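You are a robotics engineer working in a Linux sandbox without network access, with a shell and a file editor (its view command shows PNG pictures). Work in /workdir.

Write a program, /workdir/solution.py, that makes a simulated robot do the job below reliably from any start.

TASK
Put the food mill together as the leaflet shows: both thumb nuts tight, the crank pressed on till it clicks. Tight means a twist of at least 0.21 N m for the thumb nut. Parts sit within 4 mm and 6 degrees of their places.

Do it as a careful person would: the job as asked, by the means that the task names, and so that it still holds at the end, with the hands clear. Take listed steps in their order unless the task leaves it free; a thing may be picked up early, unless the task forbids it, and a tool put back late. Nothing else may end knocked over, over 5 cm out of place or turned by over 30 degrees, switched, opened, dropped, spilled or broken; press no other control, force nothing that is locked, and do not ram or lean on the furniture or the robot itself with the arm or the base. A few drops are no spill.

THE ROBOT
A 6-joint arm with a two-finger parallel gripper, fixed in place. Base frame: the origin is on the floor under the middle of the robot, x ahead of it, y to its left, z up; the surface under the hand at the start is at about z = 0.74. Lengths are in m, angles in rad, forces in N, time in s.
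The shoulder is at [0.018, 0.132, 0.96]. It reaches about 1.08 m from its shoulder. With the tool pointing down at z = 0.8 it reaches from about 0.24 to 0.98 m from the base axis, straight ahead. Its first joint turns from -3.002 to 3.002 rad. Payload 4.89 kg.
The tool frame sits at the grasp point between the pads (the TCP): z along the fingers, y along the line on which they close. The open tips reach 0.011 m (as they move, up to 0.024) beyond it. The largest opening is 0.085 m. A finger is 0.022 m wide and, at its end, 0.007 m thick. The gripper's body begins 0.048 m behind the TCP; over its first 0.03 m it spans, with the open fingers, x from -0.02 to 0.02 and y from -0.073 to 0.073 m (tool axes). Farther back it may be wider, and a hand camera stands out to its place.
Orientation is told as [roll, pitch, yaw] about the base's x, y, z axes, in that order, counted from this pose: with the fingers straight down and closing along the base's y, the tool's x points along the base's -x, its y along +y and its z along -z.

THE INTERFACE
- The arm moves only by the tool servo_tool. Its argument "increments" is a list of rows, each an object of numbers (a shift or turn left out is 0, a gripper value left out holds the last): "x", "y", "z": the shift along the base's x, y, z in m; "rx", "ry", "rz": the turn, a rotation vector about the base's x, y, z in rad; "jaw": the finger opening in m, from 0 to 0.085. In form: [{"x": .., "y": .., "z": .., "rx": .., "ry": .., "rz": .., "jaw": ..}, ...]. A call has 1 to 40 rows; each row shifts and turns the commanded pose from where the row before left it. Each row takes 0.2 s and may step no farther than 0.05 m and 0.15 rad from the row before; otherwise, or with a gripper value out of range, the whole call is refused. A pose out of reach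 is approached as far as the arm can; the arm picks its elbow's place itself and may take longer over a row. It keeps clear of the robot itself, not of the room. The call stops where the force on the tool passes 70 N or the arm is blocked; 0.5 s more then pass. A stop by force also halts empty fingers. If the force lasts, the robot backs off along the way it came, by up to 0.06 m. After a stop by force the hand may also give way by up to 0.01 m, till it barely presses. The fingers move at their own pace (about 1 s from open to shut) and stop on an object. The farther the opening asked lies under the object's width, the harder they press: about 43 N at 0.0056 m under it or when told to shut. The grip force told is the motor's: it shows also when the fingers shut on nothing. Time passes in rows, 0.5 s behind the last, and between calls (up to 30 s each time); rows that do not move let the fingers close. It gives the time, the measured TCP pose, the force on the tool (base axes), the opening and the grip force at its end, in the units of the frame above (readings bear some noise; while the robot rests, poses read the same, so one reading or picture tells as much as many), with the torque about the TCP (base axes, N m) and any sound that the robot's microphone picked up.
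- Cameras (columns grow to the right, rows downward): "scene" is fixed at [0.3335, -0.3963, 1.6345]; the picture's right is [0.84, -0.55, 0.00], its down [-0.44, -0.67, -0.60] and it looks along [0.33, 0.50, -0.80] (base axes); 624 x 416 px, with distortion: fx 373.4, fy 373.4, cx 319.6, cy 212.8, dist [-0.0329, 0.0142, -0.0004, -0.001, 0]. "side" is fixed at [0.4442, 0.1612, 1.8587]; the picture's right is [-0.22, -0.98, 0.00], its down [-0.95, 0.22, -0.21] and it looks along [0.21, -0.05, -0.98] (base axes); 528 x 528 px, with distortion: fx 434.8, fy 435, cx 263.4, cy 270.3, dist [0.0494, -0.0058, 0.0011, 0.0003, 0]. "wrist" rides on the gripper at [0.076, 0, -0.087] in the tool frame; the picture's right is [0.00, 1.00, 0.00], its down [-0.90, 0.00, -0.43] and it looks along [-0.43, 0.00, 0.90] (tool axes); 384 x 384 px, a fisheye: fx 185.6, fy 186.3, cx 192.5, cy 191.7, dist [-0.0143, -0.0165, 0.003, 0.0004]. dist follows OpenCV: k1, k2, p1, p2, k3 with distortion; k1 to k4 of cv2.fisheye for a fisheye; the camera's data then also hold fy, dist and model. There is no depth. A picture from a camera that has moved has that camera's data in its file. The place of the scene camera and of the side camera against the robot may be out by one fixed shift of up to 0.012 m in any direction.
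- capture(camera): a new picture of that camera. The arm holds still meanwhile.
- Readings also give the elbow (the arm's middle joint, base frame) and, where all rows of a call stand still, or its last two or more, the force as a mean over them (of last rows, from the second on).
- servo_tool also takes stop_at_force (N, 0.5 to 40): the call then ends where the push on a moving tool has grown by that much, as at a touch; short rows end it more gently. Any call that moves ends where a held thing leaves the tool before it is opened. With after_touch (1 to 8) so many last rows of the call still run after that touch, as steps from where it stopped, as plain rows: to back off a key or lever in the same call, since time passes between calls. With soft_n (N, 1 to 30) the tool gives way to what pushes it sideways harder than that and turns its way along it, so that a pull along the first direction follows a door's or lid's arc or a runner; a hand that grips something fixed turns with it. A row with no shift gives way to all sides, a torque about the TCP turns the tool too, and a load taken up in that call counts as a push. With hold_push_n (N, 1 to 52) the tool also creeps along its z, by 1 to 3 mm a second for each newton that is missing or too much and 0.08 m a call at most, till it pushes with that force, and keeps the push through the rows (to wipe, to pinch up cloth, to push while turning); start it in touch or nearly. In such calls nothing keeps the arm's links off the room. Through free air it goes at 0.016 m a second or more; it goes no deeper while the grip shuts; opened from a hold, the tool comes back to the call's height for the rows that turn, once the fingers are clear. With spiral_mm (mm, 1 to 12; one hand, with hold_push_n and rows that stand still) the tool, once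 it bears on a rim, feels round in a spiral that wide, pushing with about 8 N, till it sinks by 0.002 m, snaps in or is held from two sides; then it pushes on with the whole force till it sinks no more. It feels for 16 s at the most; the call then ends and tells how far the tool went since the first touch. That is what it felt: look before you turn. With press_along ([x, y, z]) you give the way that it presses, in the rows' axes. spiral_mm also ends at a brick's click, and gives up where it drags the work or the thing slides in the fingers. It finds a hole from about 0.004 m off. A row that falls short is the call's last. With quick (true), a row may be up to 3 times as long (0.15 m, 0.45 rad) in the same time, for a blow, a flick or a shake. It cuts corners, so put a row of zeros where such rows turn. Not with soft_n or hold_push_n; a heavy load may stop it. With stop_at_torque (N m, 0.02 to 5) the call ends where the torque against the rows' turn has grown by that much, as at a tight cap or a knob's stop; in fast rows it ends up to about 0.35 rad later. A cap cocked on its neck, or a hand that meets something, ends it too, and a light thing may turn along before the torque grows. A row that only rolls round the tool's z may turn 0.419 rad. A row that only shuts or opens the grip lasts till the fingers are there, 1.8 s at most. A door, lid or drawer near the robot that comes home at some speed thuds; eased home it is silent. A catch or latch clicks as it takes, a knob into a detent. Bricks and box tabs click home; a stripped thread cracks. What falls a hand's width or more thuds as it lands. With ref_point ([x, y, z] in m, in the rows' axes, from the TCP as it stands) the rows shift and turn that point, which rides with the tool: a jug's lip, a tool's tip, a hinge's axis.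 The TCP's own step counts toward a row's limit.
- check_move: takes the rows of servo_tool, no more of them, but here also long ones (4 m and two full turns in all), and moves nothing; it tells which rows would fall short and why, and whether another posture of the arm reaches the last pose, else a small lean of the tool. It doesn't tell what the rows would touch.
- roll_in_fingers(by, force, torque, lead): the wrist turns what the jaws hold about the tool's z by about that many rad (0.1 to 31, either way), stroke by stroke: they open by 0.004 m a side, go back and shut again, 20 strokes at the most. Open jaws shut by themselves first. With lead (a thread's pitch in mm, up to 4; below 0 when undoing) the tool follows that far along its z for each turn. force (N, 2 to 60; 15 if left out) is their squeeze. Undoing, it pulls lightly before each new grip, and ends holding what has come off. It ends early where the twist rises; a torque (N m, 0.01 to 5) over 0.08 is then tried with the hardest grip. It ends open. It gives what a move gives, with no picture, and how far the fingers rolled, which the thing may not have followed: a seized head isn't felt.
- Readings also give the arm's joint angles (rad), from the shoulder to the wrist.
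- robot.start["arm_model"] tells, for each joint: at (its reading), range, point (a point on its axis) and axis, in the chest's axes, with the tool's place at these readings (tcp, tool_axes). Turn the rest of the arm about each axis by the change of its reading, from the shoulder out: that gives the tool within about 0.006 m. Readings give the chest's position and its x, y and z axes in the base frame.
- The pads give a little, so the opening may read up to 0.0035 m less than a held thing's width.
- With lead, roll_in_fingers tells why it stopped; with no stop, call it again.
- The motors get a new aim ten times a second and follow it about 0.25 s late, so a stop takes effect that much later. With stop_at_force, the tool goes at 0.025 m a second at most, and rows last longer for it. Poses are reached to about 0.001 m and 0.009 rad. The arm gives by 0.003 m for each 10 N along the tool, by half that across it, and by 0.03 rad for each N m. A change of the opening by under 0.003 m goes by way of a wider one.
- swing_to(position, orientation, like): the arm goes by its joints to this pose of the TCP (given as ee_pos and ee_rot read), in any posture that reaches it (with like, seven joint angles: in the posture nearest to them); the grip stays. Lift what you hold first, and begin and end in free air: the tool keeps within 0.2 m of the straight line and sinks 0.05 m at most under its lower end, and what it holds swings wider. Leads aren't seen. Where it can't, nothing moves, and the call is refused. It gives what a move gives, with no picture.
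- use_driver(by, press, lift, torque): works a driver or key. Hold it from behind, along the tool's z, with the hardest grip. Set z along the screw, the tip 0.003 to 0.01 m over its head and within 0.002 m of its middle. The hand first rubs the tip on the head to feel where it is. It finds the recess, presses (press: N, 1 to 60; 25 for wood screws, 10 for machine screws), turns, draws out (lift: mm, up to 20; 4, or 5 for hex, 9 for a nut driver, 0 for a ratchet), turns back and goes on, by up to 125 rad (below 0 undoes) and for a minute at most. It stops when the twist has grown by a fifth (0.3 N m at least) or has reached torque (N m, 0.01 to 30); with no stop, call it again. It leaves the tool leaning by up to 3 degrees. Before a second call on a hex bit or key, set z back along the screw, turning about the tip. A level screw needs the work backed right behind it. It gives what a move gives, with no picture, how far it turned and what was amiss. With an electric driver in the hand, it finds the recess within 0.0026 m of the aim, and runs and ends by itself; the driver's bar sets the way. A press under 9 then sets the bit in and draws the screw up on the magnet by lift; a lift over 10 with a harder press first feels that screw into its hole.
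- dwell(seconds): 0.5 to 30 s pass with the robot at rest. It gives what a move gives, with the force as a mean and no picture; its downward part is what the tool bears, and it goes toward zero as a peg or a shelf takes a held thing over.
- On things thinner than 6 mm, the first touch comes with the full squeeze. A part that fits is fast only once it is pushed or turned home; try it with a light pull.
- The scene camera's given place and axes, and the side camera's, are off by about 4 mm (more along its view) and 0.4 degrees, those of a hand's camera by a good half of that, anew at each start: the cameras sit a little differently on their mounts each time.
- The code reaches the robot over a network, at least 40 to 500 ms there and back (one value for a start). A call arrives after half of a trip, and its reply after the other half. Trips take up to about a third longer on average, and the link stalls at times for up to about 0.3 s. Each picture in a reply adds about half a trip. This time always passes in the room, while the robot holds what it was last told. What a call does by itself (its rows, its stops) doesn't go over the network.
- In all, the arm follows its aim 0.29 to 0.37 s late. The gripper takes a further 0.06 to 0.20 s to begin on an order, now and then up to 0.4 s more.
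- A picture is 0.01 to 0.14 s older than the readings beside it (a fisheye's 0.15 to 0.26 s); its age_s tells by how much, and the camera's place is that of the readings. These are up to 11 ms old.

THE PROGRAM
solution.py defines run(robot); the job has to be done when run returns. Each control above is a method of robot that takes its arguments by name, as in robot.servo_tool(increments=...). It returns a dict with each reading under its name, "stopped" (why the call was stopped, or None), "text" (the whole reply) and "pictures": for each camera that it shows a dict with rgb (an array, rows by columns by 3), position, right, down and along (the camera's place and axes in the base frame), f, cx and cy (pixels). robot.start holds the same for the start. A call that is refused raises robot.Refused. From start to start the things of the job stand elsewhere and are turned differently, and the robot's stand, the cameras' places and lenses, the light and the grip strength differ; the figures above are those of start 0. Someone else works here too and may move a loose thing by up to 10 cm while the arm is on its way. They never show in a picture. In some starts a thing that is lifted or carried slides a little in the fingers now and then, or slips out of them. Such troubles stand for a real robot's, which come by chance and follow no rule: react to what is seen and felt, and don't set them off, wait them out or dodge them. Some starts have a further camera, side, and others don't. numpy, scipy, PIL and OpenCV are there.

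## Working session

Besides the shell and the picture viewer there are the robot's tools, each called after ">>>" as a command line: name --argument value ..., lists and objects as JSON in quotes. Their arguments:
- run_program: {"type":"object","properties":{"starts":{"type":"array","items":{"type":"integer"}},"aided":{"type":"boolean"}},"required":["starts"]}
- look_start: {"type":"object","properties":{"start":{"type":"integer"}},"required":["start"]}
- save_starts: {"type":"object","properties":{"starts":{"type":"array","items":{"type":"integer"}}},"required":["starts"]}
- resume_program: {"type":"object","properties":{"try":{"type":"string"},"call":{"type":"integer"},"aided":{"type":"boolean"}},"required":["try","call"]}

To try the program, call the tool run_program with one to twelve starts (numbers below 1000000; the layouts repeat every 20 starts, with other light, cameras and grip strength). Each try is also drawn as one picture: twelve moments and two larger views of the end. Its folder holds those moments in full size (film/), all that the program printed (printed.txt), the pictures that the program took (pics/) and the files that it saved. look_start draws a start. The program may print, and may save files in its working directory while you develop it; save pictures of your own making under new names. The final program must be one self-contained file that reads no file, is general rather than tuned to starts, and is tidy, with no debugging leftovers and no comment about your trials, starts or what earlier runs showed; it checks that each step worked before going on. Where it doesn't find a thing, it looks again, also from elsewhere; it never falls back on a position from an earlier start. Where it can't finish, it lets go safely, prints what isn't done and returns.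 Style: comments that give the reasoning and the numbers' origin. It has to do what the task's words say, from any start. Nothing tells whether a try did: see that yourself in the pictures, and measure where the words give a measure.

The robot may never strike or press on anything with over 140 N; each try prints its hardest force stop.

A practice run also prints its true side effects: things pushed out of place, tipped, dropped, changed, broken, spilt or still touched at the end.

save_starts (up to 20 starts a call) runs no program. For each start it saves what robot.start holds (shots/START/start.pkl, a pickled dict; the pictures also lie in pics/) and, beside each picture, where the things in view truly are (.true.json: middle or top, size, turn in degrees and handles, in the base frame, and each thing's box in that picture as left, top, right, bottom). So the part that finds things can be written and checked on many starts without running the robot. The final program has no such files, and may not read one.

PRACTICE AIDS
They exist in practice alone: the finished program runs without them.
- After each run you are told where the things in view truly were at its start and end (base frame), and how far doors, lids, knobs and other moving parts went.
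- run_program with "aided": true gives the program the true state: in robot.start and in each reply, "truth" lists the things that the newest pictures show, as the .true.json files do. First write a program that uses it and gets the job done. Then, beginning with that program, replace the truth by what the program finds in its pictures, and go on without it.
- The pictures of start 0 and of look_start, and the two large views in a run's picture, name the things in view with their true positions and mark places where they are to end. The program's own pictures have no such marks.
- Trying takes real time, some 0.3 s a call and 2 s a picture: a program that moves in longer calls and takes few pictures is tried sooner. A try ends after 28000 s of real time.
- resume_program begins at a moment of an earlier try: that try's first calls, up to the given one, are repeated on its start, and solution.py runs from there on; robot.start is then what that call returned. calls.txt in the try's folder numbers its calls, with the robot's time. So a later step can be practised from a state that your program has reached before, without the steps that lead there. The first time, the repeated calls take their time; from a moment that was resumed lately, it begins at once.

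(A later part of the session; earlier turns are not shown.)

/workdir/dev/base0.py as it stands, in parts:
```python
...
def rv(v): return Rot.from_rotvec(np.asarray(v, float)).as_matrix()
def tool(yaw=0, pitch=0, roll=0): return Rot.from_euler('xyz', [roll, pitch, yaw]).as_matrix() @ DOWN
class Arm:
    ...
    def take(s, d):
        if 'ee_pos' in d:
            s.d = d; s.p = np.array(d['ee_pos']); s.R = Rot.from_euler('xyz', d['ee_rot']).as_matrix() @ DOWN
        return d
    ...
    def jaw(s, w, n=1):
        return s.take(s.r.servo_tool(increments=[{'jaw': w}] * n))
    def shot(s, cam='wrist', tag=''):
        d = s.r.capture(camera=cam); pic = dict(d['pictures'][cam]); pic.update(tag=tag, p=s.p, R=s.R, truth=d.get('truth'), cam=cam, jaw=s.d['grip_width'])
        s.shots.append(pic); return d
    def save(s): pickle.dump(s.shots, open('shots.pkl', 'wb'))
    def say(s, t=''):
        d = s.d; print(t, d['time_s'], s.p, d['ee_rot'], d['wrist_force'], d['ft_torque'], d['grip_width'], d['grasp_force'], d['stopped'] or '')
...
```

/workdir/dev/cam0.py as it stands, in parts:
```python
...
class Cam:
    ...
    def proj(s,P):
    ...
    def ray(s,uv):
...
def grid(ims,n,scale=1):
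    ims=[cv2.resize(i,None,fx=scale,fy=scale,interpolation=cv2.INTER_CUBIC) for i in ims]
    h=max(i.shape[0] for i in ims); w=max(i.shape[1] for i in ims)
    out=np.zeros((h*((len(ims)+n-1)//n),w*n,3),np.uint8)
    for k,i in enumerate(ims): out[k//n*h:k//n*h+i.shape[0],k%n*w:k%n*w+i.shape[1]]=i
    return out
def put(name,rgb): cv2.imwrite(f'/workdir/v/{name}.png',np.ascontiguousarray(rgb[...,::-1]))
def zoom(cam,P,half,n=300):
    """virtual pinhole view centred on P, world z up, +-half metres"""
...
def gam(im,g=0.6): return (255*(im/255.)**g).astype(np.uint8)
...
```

View /workdir/v/a.png

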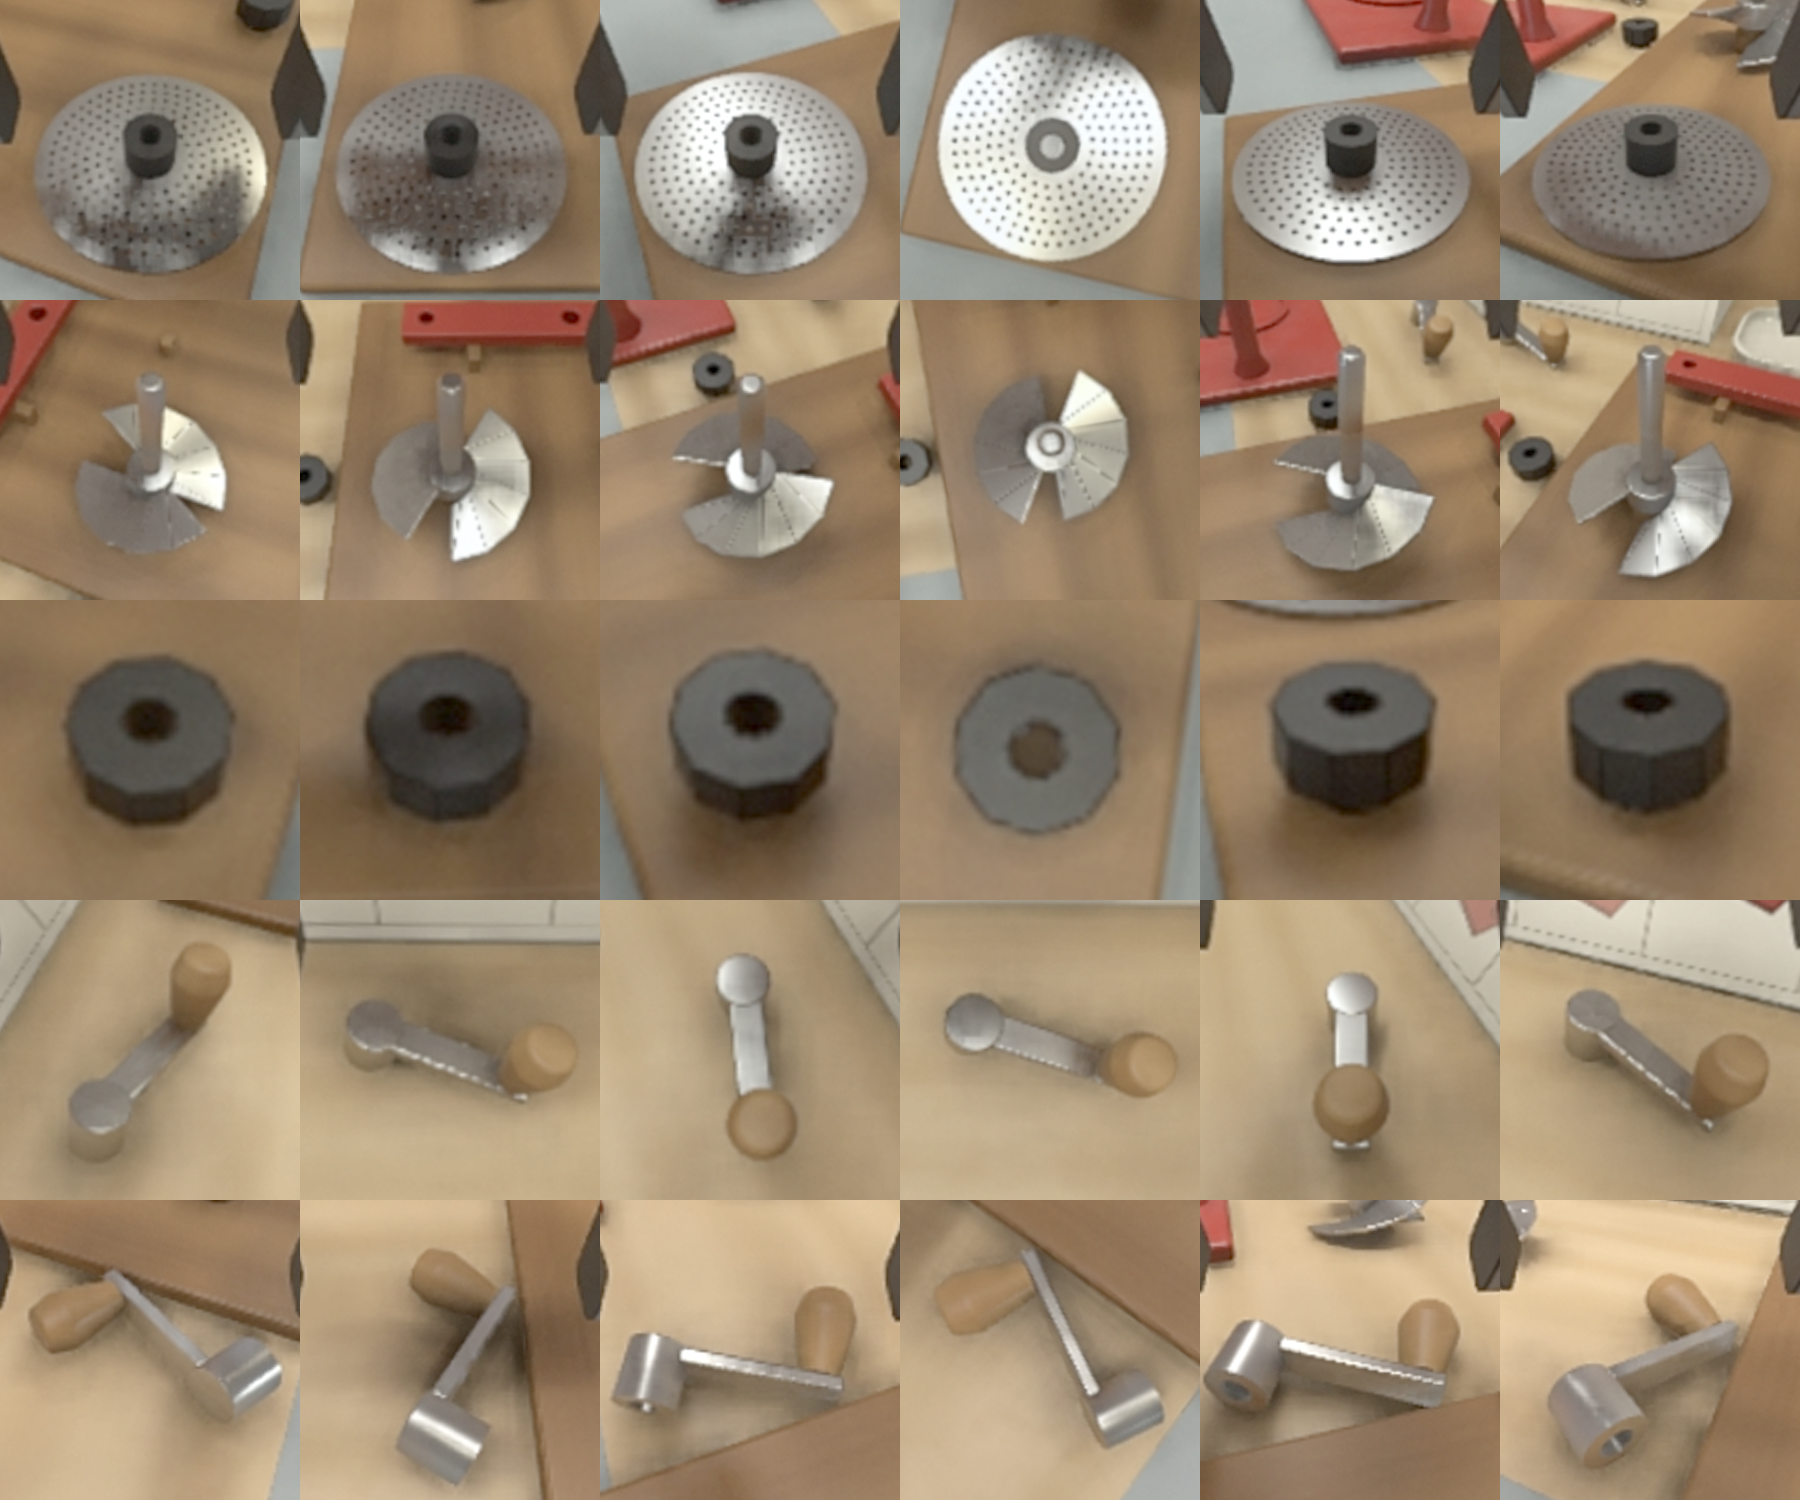

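```bash
cd /workdir/dev; python3 -c "
from cam0 import *
S=pickle.load(open('../runs/003_start1/shots.pkl','rb'));S6=pickle.load(open('../runs/003_start6/shots.pkl','rb'))
ims=[gam(s['rgb'][::-1,::-1]) for s in [S[0],S[1],S[5],S[7],S[9],S[11],S[13],S[15],S[17],S[31],S[33],S[35]]]
put('a',grid([i[40:330] for i in ims],3,1.6))
"
```

```text
(no output)
```

View /workdir/v/a.png

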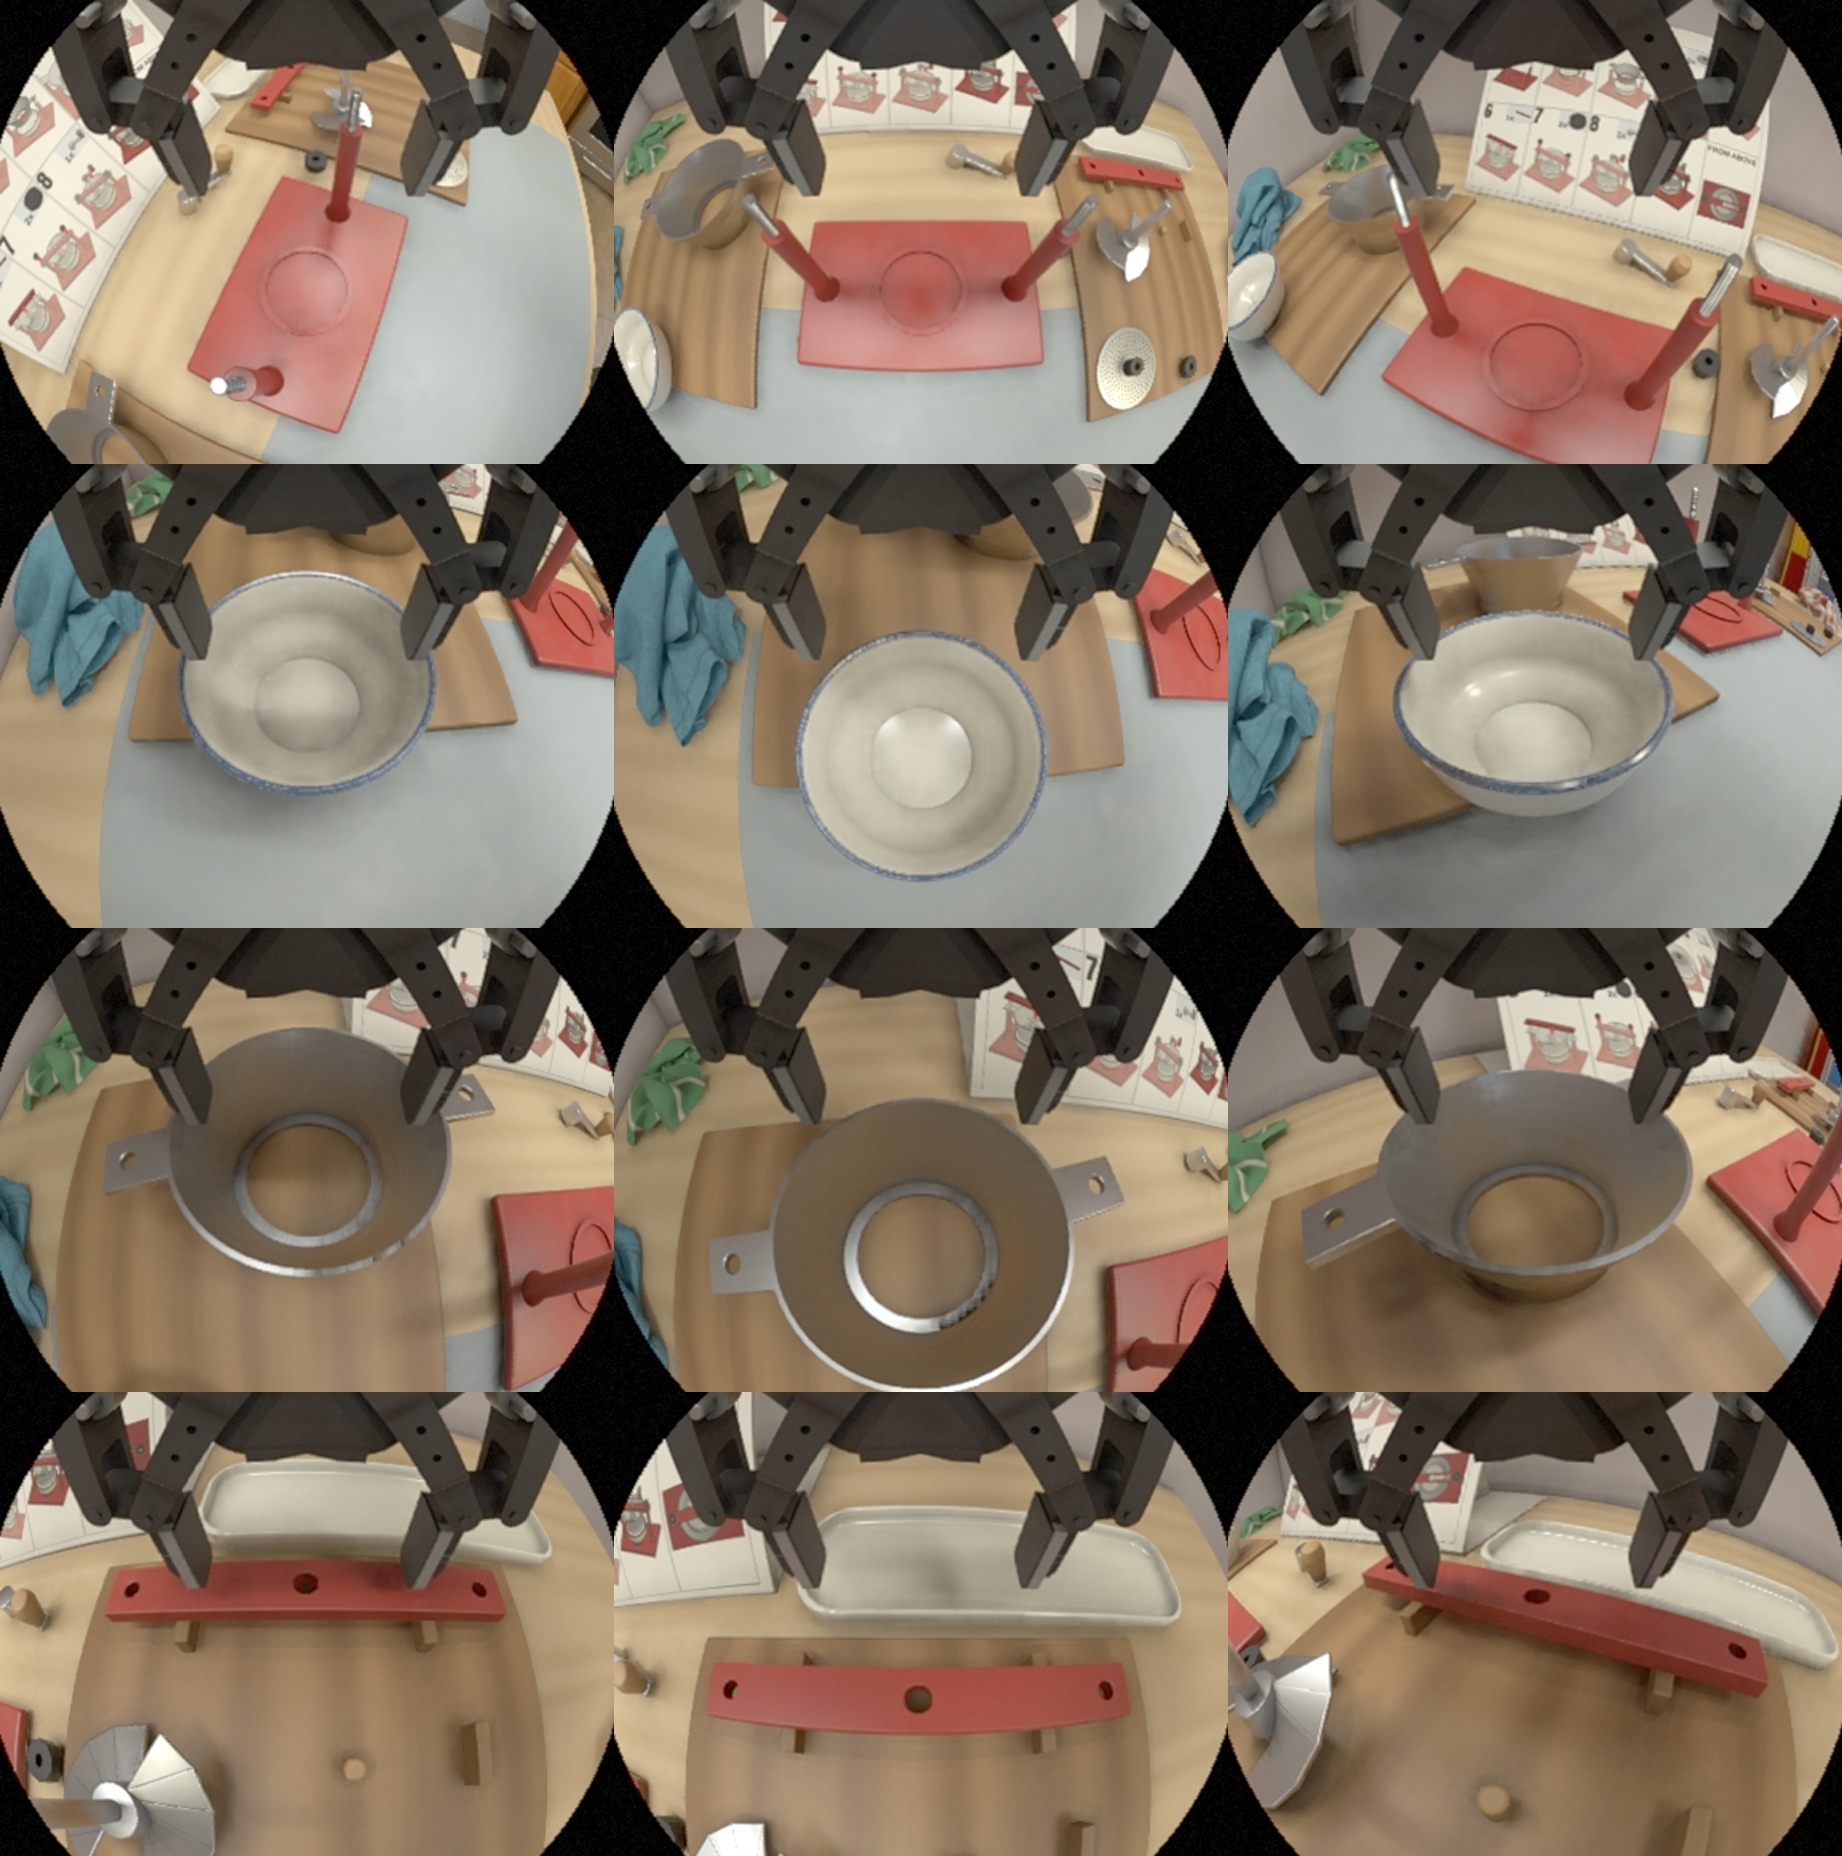

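```bash
cd /workdir/dev; cat > e3.py <<'EOF'
def run(robot):
    a = Arm(robot)
    cp, cR = a.p.copy(), a.R.copy()
    def cmd(p, R, hold=0, tag='', pr=True):
        nonlocal cp, cR
        a.p, a.R = cp, cR
        rows = a.rows(p, R) + [{'x': 0}] * hold
        a.take(robot.servo_tool(increments=rows)); cp, cR = np.array(p, float), R
        if pr: print(tag, a.d['time_s'], 'err mm', ((a.p - cp) * 1e3).round(1), 'mrad', (Rot.from_matrix(a.R @ cR.T).as_rotvec() * 1e3).round(0), a.d['wrist_force'], a.d['stopped'] or '')
    P = np.array([0.45, 0.0, 0.86])
    cmd(P, tool(), 0, 'long'); cmd(P, tool(), 0, 'still'); cmd(P, tool(), 3, 'still')
    for ax in range(3):
        for k in (1, 2, 3, 2, 1, 0):
            cmd(P + np.eye(3)[ax] * 0.0004 * k, tool(), 0, f'ax{ax} {k}')
    for w in (0.085, 0.06, 0.04, 0.028, 0.018, 0.01, 0.0):
        a.jaw(w, 3); a.shot(tag='jaw'); a.say('jaw')
    a.jaw(0.085)
    for yaw in (0, 1.57):
        cmd([0.45, -0.25, 0.95], tool(yaw, 0, 0), 2); a.shot('scene', 'hand')
    cmd([0.45, -0.35, 0.98], tool(0, 0, -0.8), 2); a.shot('scene', 'hand'); a.shot('side', 'hand')
    cmd([0.45, -0.35, 0.98], rv([-0.8,0,0]) @ tool(1.57), 2); a.shot('scene', 'hand'); a.shot('side', 'hand')
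    for yaw, pitch, z in ((2.4, 0, 0.96), (1.57, 0.0, 0.94), (0.8, -0.4, 0.94), (0, 0, 0.94), (0, 0.3, 1.0), (-0.8, -0.4, 0.94), (-1.57, 0, 0.94), (-2.4, 0, 0.96)):
        cmd([0.705, -0.005, z], tool(yaw, pitch), 2); a.shot(tag='mill stand')
    print(robot.check_move(increments=[{'x': 0.4}, {'rz': -2.0}])['text'])
    print(robot.check_move(increments=[{'x': -0.1}, {'rz': -2.0}]))
    print(robot.check_move(increments=[{'x': -0.1}]))
    a.save()
EOF
cat base0.py e3.py > ../solution.py
```

```text
(no output)
```

>>> run_program --starts '[1]'

```text
start 1: the program ran to its end; ended at 82 s after 65 calls; force stops 0; side effects: none; picture: runs/004_start1/film.png
truly, at the start (base frame, m): mill stand middle [0.705, -0.005, 0.823], turned -90.0 degrees; pulp bowl middle [0.588, 0.315, 0.776], turned 74.0 degrees; mill hopper middle [0.795, 0.245, 0.782], turned 103.0 degrees; sieve disc middle [0.609, -0.223, 0.759], turned -12.0 degrees; mill rotor middle [0.745, -0.235, 0.804], turned 180.0 degrees; bridge bar middle [0.85, -0.31, 0.769], turned -90.0 degrees; thumb nut middle [0.751, -0.153, 0.748], turned -51.0 degrees; thumb nut middle [0.586, -0.324, 0.758], turned 115.0 degrees; mill crank middle [0.857, -0.08, 0.762], turned -105.0 degrees; mill parts board middle [0.725, -0.31, 0.754], turned -90.0 degrees
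truly, at the end (base frame, m): mill stand middle [0.705, -0.005, 0.823], turned -90.0 degrees; pulp bowl middle [0.588, 0.315, 0.776], turned 74.0 degrees; mill hopper middle [0.795, 0.245, 0.782], turned 103.0 degrees; sieve disc middle [0.609, -0.223, 0.759], turned -12.0 degrees; mill rotor middle [0.745, -0.235, 0.804], turned 180.0 degrees; bridge bar middle [0.85, -0.31, 0.769], turned -90.0 degrees; thumb nut middle [0.751, -0.153, 0.748], turned -51.0 degrees; thumb nut middle [0.586, -0.324, 0.758], turned 115.0 degrees; mill crank middle [0.857, -0.08, 0.762], turned -105.0 degrees; food mill leaflet middle [1.02, -0.005, 0.873], turned -90.0 degrees; mill parts board middle [0.725, -0.31, 0.754], turned -90.0 degrees; bowl board middle [0.735, 0.303, 0.745], turned -88.0 degrees
.5] mrad [-2.  0.  0.] [1.2, 0.0, 0.0] 
ax2 2 19.6 err mm [0.4 0.1 0.3] mrad [-2.  0.  0.] [0.8, 0.4, 0.1] 
ax2 3 20.6 err mm [ 0.4  0.2 -0.1] mrad [-2.  0.  0.] [-0.2, 0.9, -0.3] 
ax2 2 21.7 err mm [0.4 0.2 0.3] mrad [-2.  0.  0.] [-0.2, 0.7, 0.0] 
ax2 1 22.8 err mm [ 0.2  0.  -0.3] mrad [-2.  0.  0.] [0.4, -0.4, 0.8] 
ax2 0 23.8 err mm [ 0.2 -0.1  0.1] mrad [-2.  0.  0.] [-1.2, 0.2, 0.0] 
jaw 25.3 [0.4502 0.     0.8601] [-0.002, 0.0, 0.0] [0.2, 1.2, 0.6] [0.03, 0.02, 0.03] 0.0851 0.1 
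jaw 27.3 [ 0.4502 -0.0001  0.8601] [-0.002, 0.0, 0.0] [-0.5, 0.8, -0.7] [-0.02, 0.02, 0.01] 0.0603 0.1 
jaw 29.4 [0.4502 0.     0.8601] [-0.002, 0.0, 0.0] [-0.4, 1.4, -0.4] [0.03, -0.01, 0.02] 0.0405 0.1 
jaw 31.6 [ 0.4502 -0.0001  0.8601] [-0.002, 0.0, 0.0] [0.0, 0.0, 0.2] [0.01, -0.01, -0.01] 0.0284 0.0 
jaw 33.6 [0.4502 0.     0.8601] [-0.002, 0.0, 0.0] [-0.3, 0.5, -0.1] [-0.02, 0.02, 0.0] 0.0184 0.1 
jaw 35.5 [0.4502 0.     0.8601] [-0.002, 0.0, 0.0] [-0.2, 0.1, -0.1] [-0.03, 0.01, 0.01] 0.0103 0.0 
jaw 37.6 [ 0.4502 -0.0001  0.8601] [-0.002, 0.0, 0.0] [0.5, 0.9, 0.2] [0.01, 0.01, 0.01] 0.0003 33.4 
 42.8 err mm [ 0.7 -0.5  0. ] mrad [-2.  0.  0.] [-0.2, 0.9, 0.3] 
 47.1 err mm [0.2 0.  0.1] mrad [ 0.  0. -1.] [0.1, -0.6, 0.0] 
 51.6 err mm [0.  0.  0.5] mrad [-1.  2.  4.] [-0.2, 0.5, -0.8] 
 56.3 err mm [-0.2 -0.5  0.1] mrad [2. 1. 3.] [0.2, 0.5, -0.6] 
 60.3 err mm [ 1.3  0.3 -0.4] mrad [ 2.  2. -2.] [0.4, 0.7, -0.3] 
 63.2 err mm [ 0.5 -0.2  0.4] mrad [ 3. -0. -1.] [0.4, 0.1, -0.3] 
 66.3 err mm [ 0.2 -0.2 -0.4] mrad [ 1. -3.  0.] [0.0, -0.2, -0.3] 
 69.5 err mm [ 0.3  0.9 -0.5] mrad [-4. -2. -0.] [0.1, -0.7, -0.6] 
 71.6 err mm [0.6 0.7 0.3] mrad [-2. -2.  1.] [1.1, 0.4, -0.3] 
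 74.9 err mm [0.4 0.  0. ] mrad [1. 1. 2.] [0.6, 0.3, -0.5] 
 78.0 err mm [ 0.5 -0.4 -0.2] mrad [0. 0. 3.] [0.3, 0.2, 0.9] 
 80.9 err mm [0.3 0.2 0.3] mrad [0. 0. 2.] [-0.5, 0.3, 0.0] 
would fall short: row 1, 2 (row 1: joint 3 at its end (1 is at the shoulder); short by 0.154 m and 0.0 rad; no clear posture reaches the last pose from here)
{'stopped': None, 'text': 'would fall short: row 2 (row 2: joint 6 at its end (1 is at the shoulder); short by 0.001 m and 1.082 rad; another posture of the arm reaches the last pose)', 'would fall short': 'row 2 (row 2: joint 6 at its end (1 is at the shoulder); short by 0.001 m and 1.082 rad; another posture of the arm reaches the last pose)', 'pictures': {}}
{'stopped': None, 'text': 'every row is in reach', 'every row is in reach': '', 'pictures': {}}
```

```bash
cd /workdir/dev; head -30 ../runs/004_start1/printed.txt | cut -c1-140;  python3 -c "
from cam0 import *
S=pickle.load(open('../runs/004_start1/shots.pkl','rb'))
ims=[]
for s in S[7:13]:
    c=Cam(s)
    if s['cam']!='scene': continue
    z=zoom(c,s['p']-s['R'][:,2]*0.1,0.16,480); im=gam(z.rgb,0.5).copy()
    v=s['R'].T@(c.c-s['p']); ax=0 if abs(v[1])>abs(v[0]) else 1
    for a in np.arange(-0.1,0.121,0.02):
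        for b in np.arange(-0.24,0.021,0.02):
            q=np.zeros(3);q[ax]=a;q[2]=b
            cv2.circle(im,tuple(z.proj(s['p']+s['R']@q).round().astype(int)),1,(255,255,0) if abs(a)<1e-6 or abs(b)<1e-6 or abs(b+.1)<1e-6 else (0,255,0),-1)
    ims.append(im)
ims+=[cv2.resize(gam(S[i]['rgb'],0.5),(480,480)) for i in (0,2,3,6)]
put('a',grid(ims,4))
"
```

```text
long 2.0 err mm [-0.5  0.3  1.3] mrad [-4.  0.  0.] [0.1, -0.5, -0.2] 
still 3.1 err mm [-0.7  0.2  1. ] mrad [-2.  0.  0.] [0.4, -0.2, 0.3] 
still 4.7 err mm [-0.8  0.2  1. ] mrad [-2.  0.  0.] [0.1, 0.8, 0.9] 
ax0 1 5.8 err mm [-1.2  0.2  1. ] mrad [-2.  0.  0.] [-0.6, 0.2, -0.3] 
ax0 2 6.8 err mm [0.1 0.6 0. ] mrad [-2.  0.  0.] [-1.6, 0.8, -0.3] 
ax0 3 7.8 err mm [-0.3  0.5  0. ] mrad [-2.  0.  0.] [0.4, -0.6, -0.1] 
ax0 2 8.9 err mm [0.1 0.5 0. ] mrad [-2.  0.  0.] [-0.5, 0.5, 0.1] 
ax0 1 10.0 err mm [-0.2 -0.4 -0.1] mrad [0. 0. 0.] [-0.8, 0.1, 0.4] 
ax0 0 11.0 err mm [ 0.2 -0.3 -0.1] mrad [-2.  0.  0.] [0.1, 0.0, -0.3] 
ax1 1 12.1 err mm [ 0.2 -0.7 -0.1] mrad [-2.  0.  0.] [1.0, 0.0, 0.2] 
ax1 2 13.2 err mm [ 0.4 -0.8  0. ] mrad [-2.  0.  0.] [0.3, 0.0, 0.4] 
ax1 3 14.2 err mm [ 0.1  0.2 -0.1] mrad [-2.  0.  0.] [-0.1, -0.5, -0.9] 
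ax1 2 15.3 err mm [ 0.1  0.6 -0.1] mrad [-2.  0.  0.] [0.9, 0.1, -1.0] 
ax1 1 16.3 err mm [ 0.1  1.  -0.1] mrad [-2.  0.  0.] [0.2, 0.0, 0.1] 
ax1 0 17.4 err mm [ 0.2  0.  -0.2] mrad [0. 0. 0.] [-0.2, 0.0, -0.5] 
ax2 1 18.5 err mm [ 0.2  0.1 -0.5] mrad [-2.  0.  0.] [1.2, 0.0, 0.0] 
ax2 2 19.6 err mm [0.4 0.1 0.3] mrad [-2.  0.  0.] [0.8, 0.4, 0.1] 
ax2 3 20.6 err mm [ 0.4  0.2 -0.1] mrad [-2.  0.  0.] [-0.2, 0.9, -0.3] 
ax2 2 21.7 err mm [0.4 0.2 0.3] mrad [-2.  0.  0.] [-0.2, 0.7, 0.0] 
ax2 1 22.8 err mm [ 0.2  0.  -0.3] mrad [-2.  0.  0.] [0.4, -0.4, 0.8] 
ax2 0 23.8 err mm [ 0.2 -0.1  0.1] mrad [-2.  0.  0.] [-1.2, 0.2, 0.0] 
jaw 25.3 [0.4502 0.     0.8601] [-0.002, 0.0, 0.0] [0.2, 1.2, 0.6] [0.03, 0.02, 0.03] 0.0851 0.1 
jaw 27.3 [ 0.4502 -0.0001  0.8601] [-0.002, 0.0, 0.0] [-0.5, 0.8, -0.7] [-0.02, 0.02, 0.01] 0.0603 0.1 
jaw 29.4 [0.4502 0.     0.8601] [-0.002, 0.0, 0.0] [-0.4, 1.4, -0.4] [0.03, -0.01, 0.02] 0.0405 0.1 
jaw 31.6 [ 0.4502 -0.0001  0.8601] [-0.002, 0.0, 0.0] [0.0, 0.0, 0.2] [0.01, -0.01, -0.01] 0.0284 0.0 
jaw 33.6 [0.4502 0.     0.8601] [-0.002, 0.0, 0.0] [-0.3, 0.5, -0.1] [-0.02, 0.02, 0.0] 0.0184 0.1 
jaw 35.5 [0.4502 0.     0.8601] [-0.002, 0.0, 0.0] [-0.2, 0.1, -0.1] [-0.03, 0.01, 0.01] 0.0103 0.0 
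jaw 37.6 [ 0.4502 -0.0001  0.8601] [-0.002, 0.0, 0.0] [0.5, 0.9, 0.2] [0.01, 0.01, 0.01] 0.0003 33.4 
 42.8 err mm [ 0.7 -0.5  0. ] mrad [-2.  0.  0.] [-0.2, 0.9, 0.3] 
 47.1 err mm [0.2 0.  0.1] mrad [ 0.  0. -1.] [0.1, -0.6, 0.0] 
```

View /workdir/v/a.png

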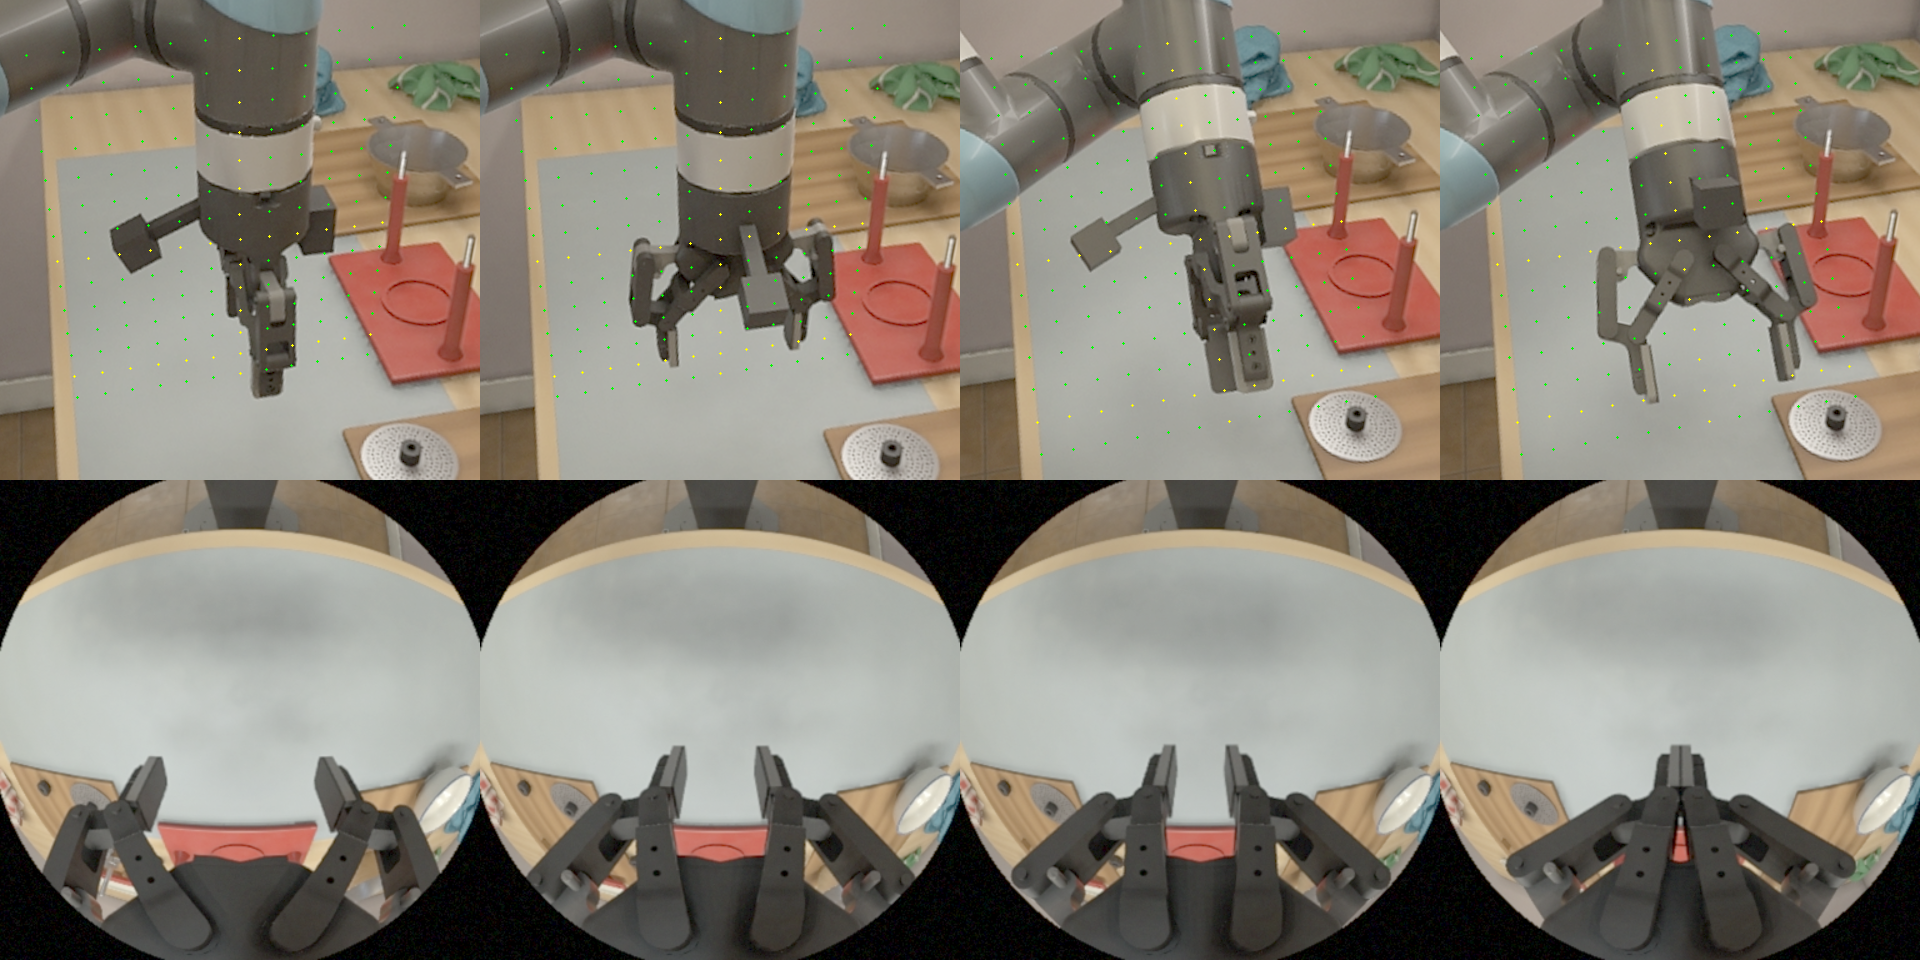

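```bash
cd /workdir/dev; cat > ba.py <<'EOF'
from cam0 import *
import sys
from scipy.spatial.transform import Rotation as Rot
from scipy.optimize import least_squares
def fixed(s,x):
    c=Cam(s); c.c=c.c+c.R.T@x[:3]; c.R=Rot.from_rotvec(x[3:6]).as_matrix().T@c.R
    if len(x)>6: c.f=c.f*(1+x[6]); c.o=c.o+x[7:9]*100; c.k=c.k+[x[9],0,0,0]
    return c
def ba(S,n=6):
    sift=cv2.SIFT_create(contrastThreshold=0.012,enable_precise_upscale=True)
    m=np.zeros((384,384),np.uint8); cv2.circle(m,(192,192),184,255,-1); m[245:]=0; m[210:,85:140]=0; m[210:,245:300]=0
    F=[sift.detectAndCompute(cv2.cvtColor(gam(s['rgb']),cv2.COLOR_RGB2GRAY),m) for s in S]
    C=[Cam(s) for s in S]; M=[]
    pts=[np.array([k.pt for k in f[0]]) for f in F]; off=np.cumsum([0]+[len(p) for p in pts])
    for i in range(len(S)):
        for j in range(i):
            if not 0.03<np.linalg.norm(C[i].c-C[j].c)<0.3: continue
            for a,b in cv2.BFMatcher().knnMatch(F[i][1],F[j][1],k=2):
                if a.distance<0.75*b.distance: M.append((off[i]+a.queryIdx,off[j]+a.trainIdx))
    M=np.array(M)
    def res(x,full=False):
        C=[fixed(s,x) for s in S]; r=np.vstack([c.ray(p) for c,p in zip(C,pts)]); o=np.vstack([np.tile(c.c,(len(p),1)) for c,p in zip(C,pts)])
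        a,b=r[M[:,0]],r[M[:,1]]; t=o[M[:,1]]-o[M[:,0]]
        e=(np.cross(a,b)*t).sum(1)/np.sqrt((np.cross(a,t)**2).sum(1)+(np.cross(b,t)**2).sum(1))*185
        return e
    M=M[abs(res(np.zeros(6)))<5]
    r=least_squares(res,np.zeros(n),loss='cauchy',f_scale=0.3,x_scale=1e-3)
    print(len(M),np.median(abs(res(np.zeros(6)))),np.median(abs(r.fun)),r.x*1e3, 0.3e3*np.sqrt(np.diag(np.linalg.inv(r.jac.T@r.jac))))
    return r.x
if __name__=='__main__':
  for run in ('003_start1','004_start1','003_start6'):
    S=[s for s in pickle.load(open(f'../runs/{run}/shots.pkl','rb')) if s['cam']=='wrist' and s['jaw']>.08]
    print(np.mean([s['R'].T@(s['position']-s['p']) for s in S],0)*1e3,np.std([s['R'].T@(s['position']-s['p']) for s in S],0)*1e3,np.mean([s['R'].T@s['along'] for s in S],0),np.mean([s['R'].T@s['right'] for s in S],0),S[0]['fy'],S[0]['cx'],S[0]['cy'],S[0]['dist'])
    ba(S); ba(S,10)
EOF
python3 ba.py
```

```text
[ 75.699    0.1479 -86.0625] [0.2966 0.2342 0.1909] [-0.4302 -0.0009  0.9027] [-0.0002  1.      0.0009] 186.3 192.5 191.7 [-0.0143 -0.0165  0.003   0.0004]
2212 0.8803690105515809 0.6467914675025523 [ 0.8678 -1.3925 -2.7391  0.9982 -1.0832  0.5452] [0.0769 0.123  0.1725 0.4399 0.2866 0.3261]
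2212 0.8803690105515809 0.6518994521817127 [ 0.9444 -1.3117 -2.7312 -4.725   4.536   0.7711  0.6582 10.2978 10.0928 -0.8257] [0.0779 0.1325 0.2176 1.4708 2.0784 0.3812 0.8737 3.797  2.5426 0.8454]
[ 75.7402   0.0939 -86.1157] [0.3211 0.2794 0.2119] [-0.4302 -0.0001  0.9027] [0.0001 1.     0.0002] 186.3 192.5 191.7 [-0.0143 -0.0165  0.003   0.0004]
601 0.2529631215889397 0.2334516825269593 [ 0.5939 -1.0823 -3.159   1.6001 -1.2127  0.5792] [0.1519 0.3217 0.9194 0.7779 0.5879 0.8739]
601 0.2529631215889397 0.2034561513095416 [ 0.6285  0.3669 -2.1618 -5.2839  2.422   0.0493 -2.8216  5.9463 16.4174 -0.5793] [0.1746 0.6316 1.6198 2.4382 2.6582 0.9757 4.4335 4.2127 6.4315 1.4353]
[ 75.6867  -0.1362 -85.8825] [0.3864 0.2405 0.2132] [-0.4293  0.001   0.9032] [ 0.0014  1.     -0.0004] 186.3 192.5 191.7 [-0.0143 -0.0165  0.003   0.0004]
1450 1.0354923824664468 0.8132434814434607 [-1.8958 -1.4538  1.2044 -2.5911 -1.7811  3.388 ] [0.091  0.1775 0.2123 0.7702 0.3764 0.4276]
1450 1.0354923824664468 0.8131771821799578 [-1.951  -1.3528  0.7105  0.3682 13.2574  3.1188  0.589  25.7847 -4.0979  0.6841] [0.0835 0.1771 0.2493 2.1476 2.9451 0.4255 1.6207 5.25   3.3353 1.5023]
```

```bash
cd /workdir/dev; cat > e4.py <<'EOF'
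def run(robot):
    a = Arm(robot)
    cp, cR = a.p.copy(), a.R.copy()
    def cmd(p, R, hold=0, tag='', pr=True):
        nonlocal cp, cR
        a.p, a.R = cp, cR
        rows = a.rows(p, R) + [{'x': 0}] * hold
        a.take(robot.servo_tool(increments=rows)); cp, cR = np.array(p, float), R
        if pr: err(tag)
    def err(tag): print(tag, a.d['time_s'], 'err', ((a.p - cp) * 1e3).round(1), (Rot.from_matrix(a.R @ cR.T).as_rotvec() * 1e3).round(0), end=' | ')
    def rel(tag):
        a.shot(tag=tag); s = a.shots[-1]
        print((a.R.T @ (s['position'] - a.p) * 1e3).round(1), (a.R.T @ s['along']*1e3).round(1), end=' ')
    rng = np.random.default_rng(0)
    for yaw, pitch, z in ((2.4, 0, 0.96), (1.57, 0.0, 0.94), (0.8, -0.4, 0.94), (0, 0, 0.94), (0, 0.3, 1.0), (-0.8, -0.4, 0.94), (-1.57, 0, 0.94), (-2.4, 0, 0.96)):
        P = np.array([0.705, -0.005, z]); R = tool(yaw, pitch)
        cmd(P, R, 2); rel('h2')
        a.take(robot.dwell(seconds=0.5)); err('d'); rel('d1')
        a.take(robot.dwell(seconds=2)); err('d'); rel('d2'); print()
        for k in range(3):
            a.take(robot.servo_tool(increments=[{'z': 0.003}, {'z': 0}, {'z': -0.003}, {'z': 0}, {'z': 0}])); err('  bob')
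        print()
    a.save()
EOF
cat base0.py e4.py > ../solution.py
```

```text
(no output)
```

>>> run_program --starts '[1]'

```text
start 1: the program ran to its end; ended at 106 s after 72 calls; force stops 0; side effects: none; picture: runs/005_start1/film.png
truly, at the start (base frame, m): mill stand middle [0.705, -0.005, 0.823], turned -90.0 degrees; pulp bowl middle [0.588, 0.315, 0.776], turned 74.0 degrees; mill hopper middle [0.795, 0.245, 0.782], turned 103.0 degrees; sieve disc middle [0.609, -0.223, 0.759], turned -12.0 degrees; mill rotor middle [0.745, -0.235, 0.804], turned 180.0 degrees; bridge bar middle [0.85, -0.31, 0.769], turned -90.0 degrees; thumb nut middle [0.751, -0.153, 0.748], turned -51.0 degrees; thumb nut middle [0.586, -0.324, 0.758], turned 115.0 degrees; mill crank middle [0.857, -0.08, 0.762], turned -105.0 degrees; mill parts board middle [0.725, -0.31, 0.754], turned -90.0 degrees
truly, at the end (base frame, m): mill stand middle [0.705, -0.005, 0.823], turned -90.0 degrees; pulp bowl middle [0.588, 0.315, 0.776], turned 74.0 degrees; mill hopper middle [0.795, 0.245, 0.782], turned 103.0 degrees; sieve disc middle [0.609, -0.223, 0.759], turned -12.0 degrees; mill rotor middle [0.745, -0.235, 0.804], turned 180.0 degrees; bridge bar middle [0.85, -0.31, 0.769], turned -90.0 degrees; thumb nut middle [0.751, -0.153, 0.748], turned -51.0 degrees; thumb nut middle [0.586, -0.324, 0.758], turned 115.0 degrees; mill crank middle [0.857, -0.08, 0.762], turned -105.0 degrees; food mill leaflet middle [1.02, -0.005, 0.873], turned -90.0 degrees; mill parts board middle [0.725, -0.31, 0.754], turned -90.0 degrees; bowl board middle [0.735, 0.303, 0.745], turned -88.0 degrees
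7  0.9  0.7] [ 0. -2.  3.] |   bob 28.6 err [-0.7  0.8  1.4] [ 0. -2.  3.] | 
 31.5 err [-0.8  0.6  0.4] [-3.  3.  4.] | [ 75.9   0.4 -86.2] [-430.1   -1.2  902.8] d 32.9 err [-0.8  0.6  0.4] [-3.  3.  4.] | [ 75.9   0.4 -86.2] [-430.    -1.1  902.8] d 35.9 err [-0.8  0.6  0.4] [-3.  3.  4.] | [ 75.9   0.4 -86.2] [-430.1   -1.1  902.9] 
  bob 38.0 err [-0.8  0.6  0.3] [-3.  3.  4.] |   bob 39.9 err [-0.8  0.5  0.2] [-3.  3.  4.] |   bob 41.7 err [-0.7  0.5  0.9] [-3.  3.  4.] | 
 44.6 err [-0.7  0.7  0.7] [-0.  5.  2.] | [ 75.7   0.5 -86. ] [-430.5   -1.4  902.6] d 46.0 err [-0.7  0.7  0.7] [-0.  5.  2.] | [ 75.7   0.5 -86. ] [-430.5   -1.2  902.6] d 49.1 err [-0.7  0.7  0.7] [-0.  5.  2.] | [ 75.7   0.5 -86. ] [-430.5   -1.2  902.6] 
  bob 51.1 err [-0.7  0.7  0.4] [-0.  5.  2.] |   bob 53.0 err [-0.7  0.7  0.4] [-0.  5.  2.] |   bob 54.9 err [-0.7  0.7  0.3] [-0.  5.  2.] | 
 56.8 err [-1.1  0.7  0.7] [2. 0. 1.] | [ 75.4   0.2 -86.4] [-430.8   -0.7  902.5] d 58.2 err [-1.1  0.7  0.7] [2. 0. 1.] | [ 75.4   0.2 -86.3] [-430.8   -0.7  902.5] d 61.1 err [-1.1  0.7  0.7] [2. 0. 1.] | [ 75.4   0.2 -86.3] [-430.8   -0.7  902.5] 
  bob 63.3 err [-1.1  0.7  0.5] [2. 0. 1.] |   bob 65.1 err [-1.   0.6  0.2] [2. 0. 1.] |   bob 67.0 err [-1.   0.6  0.1] [2. 0. 1.] | 
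 70.0 err [-1.1  0.2  0.5] [ 0. -0.  1.] | [ 76.2   0.4 -86.1] [-429.9   -0.5  902.9] d 71.5 err [-1.2  0.1  0.5] [ 0. -0.  1.] | [ 76.1   0.5 -86. ] [-429.7   -0.5  902.9] d 74.4 err [-1.2  0.1  0.5] [ 0. -0.  1.] | [ 76.1   0.5 -86. ] [-429.7   -0.5  902.9] 
  bob 76.5 err [-1.1  0.1  0.2] [ 0. -0.  1.] |   bob 78.4 err [-1.1  0.2  0.8] [ 0. -0.  1.] |   bob 80.2 err [-0.7  1.  -0.2] [ 0. -0.  1.] | 
 83.1 err [-1.   0.6  0.3] [ 0. -2.  1.] | [ 76.1   0.  -86.1] [-431.7    0.2  902.1] d 84.6 err [-1.2  0.7  0.3] [ 0. -2.  1.] | [ 76.    0.2 -86.1] [-431.9    0.5  902. ] d 87.5 err [-1.2  0.7  0.3] [ 0. -2.  1.] | [ 76.    0.2 -86.1] [-431.8    0.5  902. ] 
  bob 89.6 err [-1.2  0.8  0.2] [ 0. -2.  1.] |   bob 91.4 err [-1.1  0.8  0.2] [ 0. -2.  1.] |   bob 93.3 err [-1.   0.8  0.1] [ 0. -2.  1.] | 
 95.9 err [-1.   0.8  0.1] [-3. -3. -0.] | [ 76.1   0.2 -86. ] [-431.6   -0.3  902.1] d 97.4 err [-1.   0.8  0.2] [-3. -3. -0.] | [ 76.1   0.1 -85.9] [-431.6   -0.1  902.1] d 100.3 err [-1.   0.8  0.1] [-3. -3. -0.] | [ 76.1   0.1 -86. ] [-431.6   -0.1  902.1] 
  bob 102.4 err [-1.1  0.8  0.4] [-3. -3. -0.] |   bob 104.3 err [-1.1  1.1  0.6] [-3. -3. -0.] |   bob 106.2 err [-1.1  1.1  0.6] [-3. -3. -0.] |
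```

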